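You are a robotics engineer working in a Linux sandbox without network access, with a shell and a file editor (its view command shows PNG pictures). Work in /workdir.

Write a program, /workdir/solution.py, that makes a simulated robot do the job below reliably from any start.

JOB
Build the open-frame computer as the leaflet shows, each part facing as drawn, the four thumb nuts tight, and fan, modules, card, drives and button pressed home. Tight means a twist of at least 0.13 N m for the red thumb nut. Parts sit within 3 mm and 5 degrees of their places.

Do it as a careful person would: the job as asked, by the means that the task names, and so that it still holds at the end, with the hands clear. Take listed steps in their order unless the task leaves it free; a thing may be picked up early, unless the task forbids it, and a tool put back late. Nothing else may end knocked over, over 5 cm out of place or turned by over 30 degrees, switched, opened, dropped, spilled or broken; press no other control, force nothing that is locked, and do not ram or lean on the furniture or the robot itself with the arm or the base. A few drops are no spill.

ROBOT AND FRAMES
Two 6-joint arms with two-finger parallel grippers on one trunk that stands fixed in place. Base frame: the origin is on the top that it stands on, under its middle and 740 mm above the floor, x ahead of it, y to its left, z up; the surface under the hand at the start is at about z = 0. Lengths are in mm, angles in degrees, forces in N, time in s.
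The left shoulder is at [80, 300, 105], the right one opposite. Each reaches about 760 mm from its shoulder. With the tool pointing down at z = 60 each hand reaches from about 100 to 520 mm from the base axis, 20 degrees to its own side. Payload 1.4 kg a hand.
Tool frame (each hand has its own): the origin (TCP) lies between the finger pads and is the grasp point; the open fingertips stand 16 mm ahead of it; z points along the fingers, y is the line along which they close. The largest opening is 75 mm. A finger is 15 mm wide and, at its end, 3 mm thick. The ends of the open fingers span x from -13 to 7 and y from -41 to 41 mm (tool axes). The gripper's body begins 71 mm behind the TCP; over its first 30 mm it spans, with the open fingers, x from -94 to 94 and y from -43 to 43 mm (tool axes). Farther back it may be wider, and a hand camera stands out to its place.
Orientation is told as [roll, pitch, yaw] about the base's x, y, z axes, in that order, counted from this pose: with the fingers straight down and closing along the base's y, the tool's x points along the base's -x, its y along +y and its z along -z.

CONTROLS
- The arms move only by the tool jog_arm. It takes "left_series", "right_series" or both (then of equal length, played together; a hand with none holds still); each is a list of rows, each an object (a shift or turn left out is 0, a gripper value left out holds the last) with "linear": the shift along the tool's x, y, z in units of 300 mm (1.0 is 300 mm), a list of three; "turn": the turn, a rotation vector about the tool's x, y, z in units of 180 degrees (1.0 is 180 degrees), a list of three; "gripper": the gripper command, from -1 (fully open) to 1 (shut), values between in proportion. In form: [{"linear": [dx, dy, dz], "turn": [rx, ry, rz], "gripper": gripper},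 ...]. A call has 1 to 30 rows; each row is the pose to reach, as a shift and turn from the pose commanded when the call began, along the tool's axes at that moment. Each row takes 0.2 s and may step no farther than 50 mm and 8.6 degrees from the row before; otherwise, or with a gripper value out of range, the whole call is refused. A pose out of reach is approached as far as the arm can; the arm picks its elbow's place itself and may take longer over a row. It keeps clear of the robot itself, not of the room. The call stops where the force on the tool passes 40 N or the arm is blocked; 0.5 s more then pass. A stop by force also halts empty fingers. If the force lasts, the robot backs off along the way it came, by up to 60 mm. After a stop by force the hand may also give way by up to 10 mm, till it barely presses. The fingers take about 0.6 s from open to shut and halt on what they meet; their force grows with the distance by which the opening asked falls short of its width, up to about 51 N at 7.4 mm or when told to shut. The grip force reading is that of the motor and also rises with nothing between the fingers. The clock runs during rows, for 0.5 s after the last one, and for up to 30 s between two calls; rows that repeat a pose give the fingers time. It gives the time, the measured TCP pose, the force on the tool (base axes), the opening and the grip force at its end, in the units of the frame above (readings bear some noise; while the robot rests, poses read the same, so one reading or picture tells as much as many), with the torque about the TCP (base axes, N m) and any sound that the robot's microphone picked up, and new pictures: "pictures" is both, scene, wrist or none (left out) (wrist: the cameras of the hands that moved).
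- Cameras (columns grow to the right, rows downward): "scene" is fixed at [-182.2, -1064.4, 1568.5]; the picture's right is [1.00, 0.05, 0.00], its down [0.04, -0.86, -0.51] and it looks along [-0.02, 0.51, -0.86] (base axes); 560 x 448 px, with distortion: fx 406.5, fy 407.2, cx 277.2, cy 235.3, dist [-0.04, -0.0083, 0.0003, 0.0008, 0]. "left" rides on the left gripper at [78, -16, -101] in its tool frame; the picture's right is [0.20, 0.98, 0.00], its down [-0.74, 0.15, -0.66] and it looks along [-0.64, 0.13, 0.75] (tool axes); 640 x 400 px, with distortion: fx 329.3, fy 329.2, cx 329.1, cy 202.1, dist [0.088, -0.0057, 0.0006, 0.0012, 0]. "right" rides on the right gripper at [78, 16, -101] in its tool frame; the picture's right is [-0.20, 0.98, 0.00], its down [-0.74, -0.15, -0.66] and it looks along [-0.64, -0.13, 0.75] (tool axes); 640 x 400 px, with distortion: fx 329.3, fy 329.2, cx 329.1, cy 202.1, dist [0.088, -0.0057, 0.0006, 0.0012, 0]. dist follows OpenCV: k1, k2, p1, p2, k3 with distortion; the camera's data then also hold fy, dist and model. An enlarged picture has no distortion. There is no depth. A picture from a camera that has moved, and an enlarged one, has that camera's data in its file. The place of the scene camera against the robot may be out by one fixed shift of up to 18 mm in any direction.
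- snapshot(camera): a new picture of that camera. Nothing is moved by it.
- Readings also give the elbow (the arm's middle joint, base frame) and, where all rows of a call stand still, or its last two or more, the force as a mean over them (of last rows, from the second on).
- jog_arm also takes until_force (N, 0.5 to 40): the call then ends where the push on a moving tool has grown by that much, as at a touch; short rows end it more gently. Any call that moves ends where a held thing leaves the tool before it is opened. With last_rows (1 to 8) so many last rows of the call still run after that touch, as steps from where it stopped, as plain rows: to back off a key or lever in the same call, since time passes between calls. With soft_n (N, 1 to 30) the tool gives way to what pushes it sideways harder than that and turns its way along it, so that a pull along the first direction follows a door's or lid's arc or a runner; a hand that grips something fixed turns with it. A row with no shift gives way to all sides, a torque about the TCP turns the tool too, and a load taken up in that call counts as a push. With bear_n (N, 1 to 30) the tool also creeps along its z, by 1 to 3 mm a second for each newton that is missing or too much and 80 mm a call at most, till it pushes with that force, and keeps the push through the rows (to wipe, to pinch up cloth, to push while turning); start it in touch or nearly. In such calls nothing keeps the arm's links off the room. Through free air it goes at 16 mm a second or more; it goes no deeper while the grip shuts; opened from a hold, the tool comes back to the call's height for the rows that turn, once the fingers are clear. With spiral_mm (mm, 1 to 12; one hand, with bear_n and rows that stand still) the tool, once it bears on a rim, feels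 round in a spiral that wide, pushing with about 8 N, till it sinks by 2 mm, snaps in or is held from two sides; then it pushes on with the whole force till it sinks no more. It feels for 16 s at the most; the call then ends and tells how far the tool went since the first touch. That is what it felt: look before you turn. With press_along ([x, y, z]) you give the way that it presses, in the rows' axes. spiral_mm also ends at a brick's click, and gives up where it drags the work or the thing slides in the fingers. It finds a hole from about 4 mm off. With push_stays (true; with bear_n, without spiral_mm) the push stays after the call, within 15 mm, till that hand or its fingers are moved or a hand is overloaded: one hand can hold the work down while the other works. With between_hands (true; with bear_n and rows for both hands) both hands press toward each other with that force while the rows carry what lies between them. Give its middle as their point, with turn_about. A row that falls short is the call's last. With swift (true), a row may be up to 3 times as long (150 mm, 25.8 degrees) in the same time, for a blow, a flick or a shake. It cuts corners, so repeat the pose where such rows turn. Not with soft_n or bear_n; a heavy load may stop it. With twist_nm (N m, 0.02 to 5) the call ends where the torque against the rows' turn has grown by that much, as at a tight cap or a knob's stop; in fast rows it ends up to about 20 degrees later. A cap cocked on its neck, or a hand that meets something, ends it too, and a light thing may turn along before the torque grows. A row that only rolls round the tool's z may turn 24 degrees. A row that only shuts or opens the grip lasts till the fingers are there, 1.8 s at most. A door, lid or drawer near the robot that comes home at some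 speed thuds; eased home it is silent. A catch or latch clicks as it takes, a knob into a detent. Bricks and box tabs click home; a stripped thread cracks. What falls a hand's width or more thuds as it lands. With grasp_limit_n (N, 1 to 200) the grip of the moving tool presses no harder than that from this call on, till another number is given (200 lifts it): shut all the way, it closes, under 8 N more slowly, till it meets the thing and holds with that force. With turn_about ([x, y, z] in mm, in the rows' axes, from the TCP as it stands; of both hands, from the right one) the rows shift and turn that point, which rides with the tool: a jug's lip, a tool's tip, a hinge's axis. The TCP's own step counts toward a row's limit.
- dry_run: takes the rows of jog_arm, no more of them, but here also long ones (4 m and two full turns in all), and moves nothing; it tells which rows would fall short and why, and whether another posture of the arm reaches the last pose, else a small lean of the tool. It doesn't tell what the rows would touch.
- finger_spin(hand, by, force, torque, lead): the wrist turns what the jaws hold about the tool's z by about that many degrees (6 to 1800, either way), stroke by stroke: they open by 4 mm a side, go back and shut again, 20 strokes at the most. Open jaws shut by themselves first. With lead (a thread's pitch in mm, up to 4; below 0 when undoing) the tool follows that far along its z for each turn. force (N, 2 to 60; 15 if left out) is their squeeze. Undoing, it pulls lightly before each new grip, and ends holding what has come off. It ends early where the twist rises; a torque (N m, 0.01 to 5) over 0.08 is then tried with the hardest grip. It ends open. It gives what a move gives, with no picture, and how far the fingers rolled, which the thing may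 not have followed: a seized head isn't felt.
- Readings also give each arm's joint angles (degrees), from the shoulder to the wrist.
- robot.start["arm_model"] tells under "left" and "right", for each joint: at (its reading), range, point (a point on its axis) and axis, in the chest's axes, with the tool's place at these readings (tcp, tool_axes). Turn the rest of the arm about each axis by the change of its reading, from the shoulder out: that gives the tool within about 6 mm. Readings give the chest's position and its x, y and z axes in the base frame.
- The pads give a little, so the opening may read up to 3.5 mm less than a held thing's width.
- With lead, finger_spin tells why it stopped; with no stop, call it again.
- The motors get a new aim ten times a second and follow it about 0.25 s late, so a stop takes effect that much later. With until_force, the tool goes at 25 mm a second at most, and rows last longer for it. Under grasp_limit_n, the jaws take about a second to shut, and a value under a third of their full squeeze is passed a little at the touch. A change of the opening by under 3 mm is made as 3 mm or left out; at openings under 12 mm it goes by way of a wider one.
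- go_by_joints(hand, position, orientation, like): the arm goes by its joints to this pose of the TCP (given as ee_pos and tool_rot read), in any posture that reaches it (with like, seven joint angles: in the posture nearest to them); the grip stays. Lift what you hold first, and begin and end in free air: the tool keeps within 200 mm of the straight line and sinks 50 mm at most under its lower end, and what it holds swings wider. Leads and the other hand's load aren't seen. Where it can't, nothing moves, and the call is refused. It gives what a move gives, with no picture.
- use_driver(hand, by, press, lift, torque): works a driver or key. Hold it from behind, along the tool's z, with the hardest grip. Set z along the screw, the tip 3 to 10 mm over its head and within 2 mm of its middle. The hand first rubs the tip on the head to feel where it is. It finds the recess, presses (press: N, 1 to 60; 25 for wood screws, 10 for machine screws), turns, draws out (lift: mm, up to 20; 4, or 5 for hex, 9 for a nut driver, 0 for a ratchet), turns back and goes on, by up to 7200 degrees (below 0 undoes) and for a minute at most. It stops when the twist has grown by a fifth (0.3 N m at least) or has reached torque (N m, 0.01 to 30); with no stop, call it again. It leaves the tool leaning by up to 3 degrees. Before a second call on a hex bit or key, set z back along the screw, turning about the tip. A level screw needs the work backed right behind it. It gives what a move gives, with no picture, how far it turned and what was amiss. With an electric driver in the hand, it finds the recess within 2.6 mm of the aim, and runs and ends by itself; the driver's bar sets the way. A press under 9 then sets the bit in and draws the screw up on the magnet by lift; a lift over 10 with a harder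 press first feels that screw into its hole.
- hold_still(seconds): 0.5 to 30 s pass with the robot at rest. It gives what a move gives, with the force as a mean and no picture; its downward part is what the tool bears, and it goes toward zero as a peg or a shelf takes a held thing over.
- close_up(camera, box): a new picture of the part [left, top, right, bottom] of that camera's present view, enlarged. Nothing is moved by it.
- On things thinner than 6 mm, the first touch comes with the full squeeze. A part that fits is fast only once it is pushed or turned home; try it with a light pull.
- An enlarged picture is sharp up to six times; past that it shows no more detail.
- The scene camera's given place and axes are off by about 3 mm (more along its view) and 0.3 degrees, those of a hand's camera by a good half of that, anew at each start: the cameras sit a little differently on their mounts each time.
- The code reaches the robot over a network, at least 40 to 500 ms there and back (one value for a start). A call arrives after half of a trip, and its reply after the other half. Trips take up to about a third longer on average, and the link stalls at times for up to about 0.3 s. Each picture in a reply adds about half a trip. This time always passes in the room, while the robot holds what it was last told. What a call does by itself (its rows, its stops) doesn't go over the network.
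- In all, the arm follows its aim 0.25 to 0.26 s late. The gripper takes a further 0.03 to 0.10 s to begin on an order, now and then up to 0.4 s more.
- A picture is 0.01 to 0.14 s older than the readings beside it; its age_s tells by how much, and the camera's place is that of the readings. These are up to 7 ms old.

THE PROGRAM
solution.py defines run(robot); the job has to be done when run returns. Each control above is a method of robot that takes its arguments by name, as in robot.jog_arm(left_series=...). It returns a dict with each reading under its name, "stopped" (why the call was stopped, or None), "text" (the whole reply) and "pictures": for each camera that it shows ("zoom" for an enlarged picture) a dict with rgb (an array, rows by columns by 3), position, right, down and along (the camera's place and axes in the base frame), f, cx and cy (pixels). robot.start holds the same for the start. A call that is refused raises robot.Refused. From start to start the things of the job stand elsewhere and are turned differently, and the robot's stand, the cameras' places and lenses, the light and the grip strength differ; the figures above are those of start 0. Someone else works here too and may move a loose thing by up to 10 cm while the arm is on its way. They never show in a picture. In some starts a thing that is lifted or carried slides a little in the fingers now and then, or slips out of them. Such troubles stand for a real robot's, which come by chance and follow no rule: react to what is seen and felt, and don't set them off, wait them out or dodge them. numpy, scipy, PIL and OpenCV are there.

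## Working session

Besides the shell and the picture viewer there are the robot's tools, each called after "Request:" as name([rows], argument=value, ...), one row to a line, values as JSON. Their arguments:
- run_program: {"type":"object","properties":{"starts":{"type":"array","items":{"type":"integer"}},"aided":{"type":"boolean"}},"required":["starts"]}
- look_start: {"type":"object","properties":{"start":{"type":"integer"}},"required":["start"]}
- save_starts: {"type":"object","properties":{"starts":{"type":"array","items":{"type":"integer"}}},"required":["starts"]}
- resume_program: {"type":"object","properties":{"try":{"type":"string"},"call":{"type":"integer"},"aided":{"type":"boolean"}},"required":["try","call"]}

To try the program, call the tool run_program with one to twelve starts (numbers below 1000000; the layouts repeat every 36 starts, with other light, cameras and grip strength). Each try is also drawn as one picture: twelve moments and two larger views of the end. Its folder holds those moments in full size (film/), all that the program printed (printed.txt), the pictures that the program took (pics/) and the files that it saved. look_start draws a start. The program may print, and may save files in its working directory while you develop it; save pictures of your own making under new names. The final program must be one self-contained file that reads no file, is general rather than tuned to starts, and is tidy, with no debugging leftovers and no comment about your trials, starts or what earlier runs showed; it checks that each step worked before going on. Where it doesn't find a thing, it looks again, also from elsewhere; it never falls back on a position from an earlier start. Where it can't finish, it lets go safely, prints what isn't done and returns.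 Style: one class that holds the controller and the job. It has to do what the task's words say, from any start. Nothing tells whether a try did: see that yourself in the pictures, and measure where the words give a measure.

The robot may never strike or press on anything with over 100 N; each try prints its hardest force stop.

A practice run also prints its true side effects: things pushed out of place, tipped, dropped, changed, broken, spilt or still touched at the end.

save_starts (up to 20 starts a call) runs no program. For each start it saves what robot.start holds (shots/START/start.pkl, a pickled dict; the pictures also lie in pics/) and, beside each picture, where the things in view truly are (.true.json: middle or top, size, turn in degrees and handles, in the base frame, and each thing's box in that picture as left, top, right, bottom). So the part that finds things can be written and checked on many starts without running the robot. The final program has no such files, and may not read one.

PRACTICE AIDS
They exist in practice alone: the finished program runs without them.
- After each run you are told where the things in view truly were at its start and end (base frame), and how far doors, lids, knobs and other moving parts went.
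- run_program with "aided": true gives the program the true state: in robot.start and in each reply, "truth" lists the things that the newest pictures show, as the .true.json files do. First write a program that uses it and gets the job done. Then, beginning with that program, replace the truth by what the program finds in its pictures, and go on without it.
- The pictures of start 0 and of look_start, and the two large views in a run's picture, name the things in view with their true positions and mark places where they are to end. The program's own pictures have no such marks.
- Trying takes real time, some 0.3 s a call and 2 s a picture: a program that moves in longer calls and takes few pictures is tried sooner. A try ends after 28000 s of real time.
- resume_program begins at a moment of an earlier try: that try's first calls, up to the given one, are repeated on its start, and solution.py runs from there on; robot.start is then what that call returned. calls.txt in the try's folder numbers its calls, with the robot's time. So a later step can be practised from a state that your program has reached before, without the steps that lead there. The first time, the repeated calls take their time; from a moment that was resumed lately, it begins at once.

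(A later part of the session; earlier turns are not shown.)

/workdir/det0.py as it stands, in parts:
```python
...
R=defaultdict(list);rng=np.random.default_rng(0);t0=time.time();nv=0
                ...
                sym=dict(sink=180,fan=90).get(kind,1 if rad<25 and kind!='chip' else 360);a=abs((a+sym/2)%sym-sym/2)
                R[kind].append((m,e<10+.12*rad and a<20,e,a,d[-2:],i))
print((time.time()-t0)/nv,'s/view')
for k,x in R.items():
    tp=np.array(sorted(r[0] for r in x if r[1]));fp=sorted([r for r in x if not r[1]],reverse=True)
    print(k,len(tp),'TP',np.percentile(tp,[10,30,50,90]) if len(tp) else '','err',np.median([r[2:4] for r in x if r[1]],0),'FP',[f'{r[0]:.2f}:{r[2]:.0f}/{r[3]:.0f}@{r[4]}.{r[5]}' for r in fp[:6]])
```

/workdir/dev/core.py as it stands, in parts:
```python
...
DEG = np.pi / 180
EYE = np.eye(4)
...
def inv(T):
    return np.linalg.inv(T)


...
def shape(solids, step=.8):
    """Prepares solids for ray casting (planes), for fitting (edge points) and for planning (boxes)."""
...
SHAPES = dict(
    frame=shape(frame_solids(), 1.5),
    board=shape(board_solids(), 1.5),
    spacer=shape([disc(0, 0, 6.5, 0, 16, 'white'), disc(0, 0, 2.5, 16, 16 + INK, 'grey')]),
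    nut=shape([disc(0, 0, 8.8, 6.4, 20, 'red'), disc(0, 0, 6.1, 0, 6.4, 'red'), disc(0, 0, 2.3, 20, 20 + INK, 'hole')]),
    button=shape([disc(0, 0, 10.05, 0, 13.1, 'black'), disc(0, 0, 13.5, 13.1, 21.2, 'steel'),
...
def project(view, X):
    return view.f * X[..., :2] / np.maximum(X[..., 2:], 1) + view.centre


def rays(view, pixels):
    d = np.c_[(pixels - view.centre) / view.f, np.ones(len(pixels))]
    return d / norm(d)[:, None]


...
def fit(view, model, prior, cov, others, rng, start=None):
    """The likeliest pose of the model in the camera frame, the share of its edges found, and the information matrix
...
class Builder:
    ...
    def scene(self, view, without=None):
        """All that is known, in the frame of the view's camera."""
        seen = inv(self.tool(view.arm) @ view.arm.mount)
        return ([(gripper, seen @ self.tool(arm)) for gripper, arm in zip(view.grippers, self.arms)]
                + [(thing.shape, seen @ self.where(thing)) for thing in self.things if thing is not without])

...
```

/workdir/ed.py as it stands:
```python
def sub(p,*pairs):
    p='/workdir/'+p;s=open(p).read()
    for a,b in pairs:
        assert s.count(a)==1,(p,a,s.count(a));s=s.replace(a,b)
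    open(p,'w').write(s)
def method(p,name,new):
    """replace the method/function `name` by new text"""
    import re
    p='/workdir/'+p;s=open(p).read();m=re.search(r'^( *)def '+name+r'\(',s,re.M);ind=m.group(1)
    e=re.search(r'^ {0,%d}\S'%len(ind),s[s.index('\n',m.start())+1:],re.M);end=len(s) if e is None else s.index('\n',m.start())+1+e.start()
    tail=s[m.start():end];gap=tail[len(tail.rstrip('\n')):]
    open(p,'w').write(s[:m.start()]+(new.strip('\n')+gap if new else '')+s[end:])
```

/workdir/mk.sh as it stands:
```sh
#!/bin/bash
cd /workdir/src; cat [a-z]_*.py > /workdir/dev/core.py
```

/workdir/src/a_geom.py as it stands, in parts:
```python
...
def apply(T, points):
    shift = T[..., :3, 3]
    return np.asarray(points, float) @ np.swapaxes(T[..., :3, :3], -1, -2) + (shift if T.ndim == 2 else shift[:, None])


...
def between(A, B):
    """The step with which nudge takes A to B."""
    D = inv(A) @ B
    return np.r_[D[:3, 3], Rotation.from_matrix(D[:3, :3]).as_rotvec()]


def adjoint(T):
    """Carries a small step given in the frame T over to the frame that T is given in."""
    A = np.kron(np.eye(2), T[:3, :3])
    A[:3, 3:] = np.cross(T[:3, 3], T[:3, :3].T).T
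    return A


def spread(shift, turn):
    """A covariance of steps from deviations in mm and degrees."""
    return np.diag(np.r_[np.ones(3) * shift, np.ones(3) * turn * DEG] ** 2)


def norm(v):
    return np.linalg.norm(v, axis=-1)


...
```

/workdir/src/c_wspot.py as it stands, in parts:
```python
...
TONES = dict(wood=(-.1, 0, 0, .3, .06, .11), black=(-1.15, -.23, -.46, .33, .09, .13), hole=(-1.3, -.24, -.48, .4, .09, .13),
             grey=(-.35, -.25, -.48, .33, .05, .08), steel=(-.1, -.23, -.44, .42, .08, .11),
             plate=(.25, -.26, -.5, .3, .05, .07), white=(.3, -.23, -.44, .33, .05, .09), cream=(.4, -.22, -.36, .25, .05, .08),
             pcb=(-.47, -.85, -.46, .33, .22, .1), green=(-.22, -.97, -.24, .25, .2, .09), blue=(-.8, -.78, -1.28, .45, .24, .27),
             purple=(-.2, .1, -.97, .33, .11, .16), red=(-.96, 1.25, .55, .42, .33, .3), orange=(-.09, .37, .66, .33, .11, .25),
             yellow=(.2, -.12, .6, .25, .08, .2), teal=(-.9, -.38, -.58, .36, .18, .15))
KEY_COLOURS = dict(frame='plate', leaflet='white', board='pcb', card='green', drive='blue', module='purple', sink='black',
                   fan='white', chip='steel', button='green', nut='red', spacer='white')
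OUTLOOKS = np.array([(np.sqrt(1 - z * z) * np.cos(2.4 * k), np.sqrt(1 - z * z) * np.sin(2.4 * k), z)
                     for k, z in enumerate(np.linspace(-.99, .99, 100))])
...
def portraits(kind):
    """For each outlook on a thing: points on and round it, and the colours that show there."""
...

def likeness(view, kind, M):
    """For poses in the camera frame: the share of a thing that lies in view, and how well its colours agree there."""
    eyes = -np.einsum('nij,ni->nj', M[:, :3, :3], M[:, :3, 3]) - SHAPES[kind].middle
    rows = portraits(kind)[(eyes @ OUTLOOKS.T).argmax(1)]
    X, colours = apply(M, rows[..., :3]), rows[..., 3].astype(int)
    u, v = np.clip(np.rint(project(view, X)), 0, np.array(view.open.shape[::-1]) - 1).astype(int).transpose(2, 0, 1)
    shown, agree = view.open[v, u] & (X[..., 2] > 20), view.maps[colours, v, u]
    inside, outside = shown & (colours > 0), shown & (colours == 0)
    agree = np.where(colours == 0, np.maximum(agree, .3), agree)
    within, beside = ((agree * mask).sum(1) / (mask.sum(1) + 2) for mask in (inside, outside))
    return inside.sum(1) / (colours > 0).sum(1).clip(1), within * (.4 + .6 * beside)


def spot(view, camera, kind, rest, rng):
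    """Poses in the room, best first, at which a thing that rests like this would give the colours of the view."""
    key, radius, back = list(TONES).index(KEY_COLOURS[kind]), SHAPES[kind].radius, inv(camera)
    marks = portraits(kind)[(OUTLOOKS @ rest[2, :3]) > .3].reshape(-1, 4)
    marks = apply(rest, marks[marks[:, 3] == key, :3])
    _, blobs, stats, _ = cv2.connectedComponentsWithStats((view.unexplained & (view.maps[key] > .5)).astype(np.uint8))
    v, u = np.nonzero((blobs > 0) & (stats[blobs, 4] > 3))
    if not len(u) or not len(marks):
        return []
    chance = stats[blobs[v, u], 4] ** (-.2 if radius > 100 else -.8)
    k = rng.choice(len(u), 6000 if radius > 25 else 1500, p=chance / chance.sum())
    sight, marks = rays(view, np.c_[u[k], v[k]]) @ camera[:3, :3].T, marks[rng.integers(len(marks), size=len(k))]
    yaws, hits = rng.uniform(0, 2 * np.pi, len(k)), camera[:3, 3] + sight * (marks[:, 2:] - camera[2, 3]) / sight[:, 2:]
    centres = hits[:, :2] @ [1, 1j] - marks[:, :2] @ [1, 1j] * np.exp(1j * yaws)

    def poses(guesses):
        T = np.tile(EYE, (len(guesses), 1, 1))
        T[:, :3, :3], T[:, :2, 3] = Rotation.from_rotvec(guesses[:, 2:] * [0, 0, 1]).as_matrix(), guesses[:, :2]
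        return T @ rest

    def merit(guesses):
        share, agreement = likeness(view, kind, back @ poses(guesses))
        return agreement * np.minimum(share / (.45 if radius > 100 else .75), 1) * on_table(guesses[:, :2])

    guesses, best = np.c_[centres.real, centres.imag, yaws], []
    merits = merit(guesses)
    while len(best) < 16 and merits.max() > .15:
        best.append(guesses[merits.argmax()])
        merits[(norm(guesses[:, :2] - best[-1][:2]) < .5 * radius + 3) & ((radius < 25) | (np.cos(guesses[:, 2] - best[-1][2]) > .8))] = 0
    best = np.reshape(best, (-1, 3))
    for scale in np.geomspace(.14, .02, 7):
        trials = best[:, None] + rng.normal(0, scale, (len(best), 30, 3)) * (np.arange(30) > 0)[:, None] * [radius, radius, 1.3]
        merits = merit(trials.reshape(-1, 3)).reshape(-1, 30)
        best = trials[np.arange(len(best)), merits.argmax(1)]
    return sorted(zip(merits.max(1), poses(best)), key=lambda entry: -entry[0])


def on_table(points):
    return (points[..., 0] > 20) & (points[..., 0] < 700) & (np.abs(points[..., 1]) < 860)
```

```bash
cd /workdir && python - <<'E'
from ed import *
method('src/c_wspot.py','likeness','''
def likeness(view, kind, M):
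    """For poses in the camera frame: the share of a thing that lies in view, and how well its colours agree there."""
    eyes = -np.einsum('nij,ni->nj', M[:, :3, :3], M[:, :3, 3]) - SHAPES[kind].middle
    rows, key = portraits(kind)[(eyes @ OUTLOOKS.T).argmax(1)], list(TONES).index(KEY_COLOURS[kind])
    X, colours = apply(M, rows[..., :3]), rows[..., 3].astype(int)
    u, v = np.clip(np.rint(project(view, X)), 0, np.array(view.open.shape[::-1]) - 1).astype(int).transpose(2, 0, 1)
    shown, cells = view.open[v, u] & (X[..., 2] > 20), colours + len(TONES) * np.arange(len(M))[:, None]
    whole, seen, agreed = (np.bincount(cells.ravel(), np.ravel(weights), len(M) * len(TONES)).reshape(len(M), -1)
                           for weights in (np.ones(cells.shape), shown, shown * view.maps[colours, v, u]))
    weights = seen + 25 * (np.arange(len(TONES)) == key)
    share = np.minimum(seen[:, 1:].sum(1) / whole[:, 1:].sum(1).clip(1), 1.3 * seen[:, key] / whole[:, key].clip(1))
    return share, np.exp((weights * np.log((agreed + .1) / (seen + 1) + .03)).sum(1) / weights.sum(1))
''')
method('src/c_wspot.py','spot','''
def spot(view, camera, kind, rest, rng):
    """Poses in the room, best first, at which a thing that rests like this would give the colours of the view."""
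    key, radius, back = list(TONES).index(KEY_COLOURS[kind]), SHAPES[kind].radius, inv(camera)
    marks = portraits(kind)[(OUTLOOKS @ rest[2, :3]) > .3].reshape(-1, 4)
    marks = apply(rest, marks[marks[:, 3] == key, :3])
    _, blobs, stats, _ = cv2.connectedComponentsWithStats((view.unexplained & (view.maps[key] > .5)).astype(np.uint8))
    v, u = np.nonzero((blobs > 0) & (stats[blobs, 4] > 5))
    if not len(u) or not len(marks):
        return []
    chance = stats[blobs[v, u], 4] ** (-.3 if radius > 100 else -.7)
    k = rng.choice(len(u), 5000 if radius > 25 else 1500, p=chance / chance.sum())
    sight, marks = rays(view, np.c_[u[k], v[k]]) @ camera[:3, :3].T, marks[rng.integers(len(marks), size=len(k))]
    yaws, hits = rng.uniform(0, 2 * np.pi, len(k)), camera[:3, 3] + sight * (marks[:, 2:] - camera[2, 3]) / sight[:, 2:]
    centres = hits[:, :2] @ [1, 1j] - marks[:, :2] @ [1, 1j] * np.exp(1j * yaws)

    def poses(guesses):
        T = np.tile(EYE, (len(guesses), 1, 1))
        T[:, :3, :3], T[:, :2, 3] = Rotation.from_rotvec(guesses[:, 2:] * [0, 0, 1]).as_matrix(), guesses[:, :2]
        return T @ rest

    def merit(guesses):
        share, agreement = likeness(view, kind, back @ poses(guesses))
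        facing = kind != 'leaflet' or (np.sin(guesses[:, 2]) < -.8) & (guesses[:, 0] > 450)
        return agreement * np.minimum(share / (.45 if radius > 100 else .7), 1) * (on_table(guesses[:, :2]) & facing)

    guesses, best = np.c_[centres.real, centres.imag, yaws], []
    merits = merit(guesses)
    while len(best) < 16 and merits.max() > .15:
        best.append(guesses[merits.argmax()])
        merits[(norm(guesses[:, :2] - best[-1][:2]) < .4 * radius + 4) & ((radius < 25) | (np.cos(guesses[:, 2] - best[-1][2]) > .8))] = 0
    best = np.reshape(best, (-1, 3))
    for scale in np.geomspace(.14, .015, 8):
        trials = best[:, None] + rng.normal(0, scale, (len(best), 30, 3)) * (np.arange(30) > 0)[:, None] * [radius, radius, 1.3]
        merits = merit(trials.reshape(-1, 3)).reshape(-1, 30)
        best = trials[np.arange(len(best)), merits.argmax(1)]
    return sorted(zip(merits.max(1), poses(best)), key=lambda entry: -entry[0])
''')
sub('src/c_wspot.py',("frame='plate', leaflet='white', board='pcb'","frame='black', board='pcb', leaflet='white'"),("chip='steel'","chip='yellow'"),
("    best = np.reshape(best, (-1, 3))\n","    if not best:\n        return []\n    best = np.array(best)\n"))
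sub('det0.py',("                R[kind].append((m,e<10+.12*rad and a<20,e,a,d[-2:],i))\n","""                if m<.35: continue
                M=inv(C)@T;H=adjoint(inv(T)@C);f=fit(v,SHAPES[kind],M,spread([.08*rad+1.5]*2+[.5],[.5,.5,6])+H@spread(1,.3)@H.T,v.scene[:2],rng);es=0
                if f is not None:
                    T=C@f.M;es=f.score*(f.count>15);m=float(likeness(v,kind,f.M[None])[1][0]);c=[(norm(T[:2,3]-G[:2,3]),abs(between(T,G)[5])/DEG) for k,G in truth if k==kind];e,a=min(c or [(999,0)]);a=abs((a+sym/2)%sym-sym/2)
                R[kind].append((m*es,e<10+.1*rad and a<15,e,a,d[-2:],i,m,es))
"""),
("'err',np.median([r[2:4] for r in x if r[1]],0),'FP',[f'{r[0]:.2f}:{r[2]:.0f}/{r[3]:.0f}@{r[4]}.{r[5]}' for r in fp[:6]])","'m,es',np.median([r[6:8] for r in x if r[1]],0),'FP',' '.join([f'{r[6]:.2f}*{r[7]:.2f}:{r[2]:.0f}/{r[3]:.0f}@{r[4]}.{r[5]}' for r in fp[:5]]))"))
E
./mk.sh; python det0.py 37 39 40 42 43 44
```

```text
3.7988683680693307 s/view
frame 23 TP [0.31 0.54 0.56 0.64] m,es [0.8 0.7] FP 0.42*0.54:1/180@43.22 0.38*0.44:94/90@43.26 0.46*0.33:305/0@43.12 0.80*0.19:629/143@40.28 0.47*0.30:83/90@44.26
board 35 TP [0.29 0.35 0.4  0.51] m,es [0.72 0.56] FP 0.54*0.35:25/89@39.24 0.47*0.18:483/178@39.28 0.50*0.16:592/90@43.12 0.43*0.18:595/175@39.12 0.47*0.16:663/171@37.12
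card 15 TP [0.2  0.28 0.3  0.45] m,es [0.6  0.54] FP 0.67*0.32:90/161@43.10 0.43*0.32:619/128@44.24 0.47*0.28:803/111@39.14 0.49*0.24:577/122@39.24 0.39*0.29:715/128@44.14
drive 11 TP [0.21 0.26 0.32 0.4 ] m,es [0.53 0.59] FP 0.49*0.55:18/8@42.26 0.47*0.49:41/85@42.26 0.60*0.38:53/0@44.4 0.39*0.57:5/180@42.14 0.49*0.42:24/42@37.4
sink 16 TP [0.26 0.34 0.36 0.44] m,es [0.8  0.47] FP 0.75*0.29:244/64@42.18 0.77*0.27:133/47@43.10 0.59*0.35:1115/26@39.24 0.64*0.31:1184/34@39.24 0.69*0.28:323/14@39.30
fan 17 TP [0.26 0.31 0.37 0.55] m,es [0.76 0.47] FP 0.58*0.37:419/7@37.26 0.76*0.26:479/23@42.10 0.60*0.29:844/8@40.22 0.72*0.24:697/42@42.28 0.38*0.42:944/37@42.28
spacer 94 TP [0.37 0.49 0.58 0.74] m,es [0.83 0.71] FP 0.70*0.43:695/0@39.26 0.67*0.41:693/0@39.26 0.78*0.33:414/0@42.12 0.75*0.30:456/0@42.12 0.71*0.32:729/0@40.24
leaflet 8 TP [0.48 0.51 0.57 0.61] m,es [0.79 0.71] FP 0.84*0.81:999/0@37.6 0.82*0.77:68/0@40.12 0.81*0.73:999/0@37.28 0.83*0.67:54/1@42.28 0.84*0.65:62/0@39.12
button 13 TP [0.24 0.37 0.38 0.49] m,es [0.67 0.63] FP 0.75*0.32:644/0@40.28 0.69*0.32:327/0@43.10 0.76*0.27:470/0@37.28 0.68*0.30:638/0@40.28 0.75*0.27:475/0@39.28
nut 102 TP [0.36 0.41 0.44 0.5 ] m,es [0.69 0.64] FP 0.68*0.69:19/0@42.26 0.51*0.65:14/0@43.10 0.55*0.26:15/0@44.28 0.46*0.29:24/0@39.20 0.41*0.24:22/0@43.22
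module 19 TP [0.13 0.14 0.21 0.29] m,es [0.44 0.47] FP 0.64*0.53:91/180@40.14 0.48*0.37:92/180@42.6 0.48*0.36:93/179@42.6 0.59*0.26:30/54@40.26 0.50*0.29:91/179@40.4
chip 18 TP [0.21 0.24 0.26 0.36] m,es [0.59 0.48] FP 0.33*0.24:14/89@39.8 0.31*0.15:13/81@37.22 0.31*0.15:535/24@43.4 0.31*0.13:506/23@42.12 0.40*0.10:498/0@42.6
```

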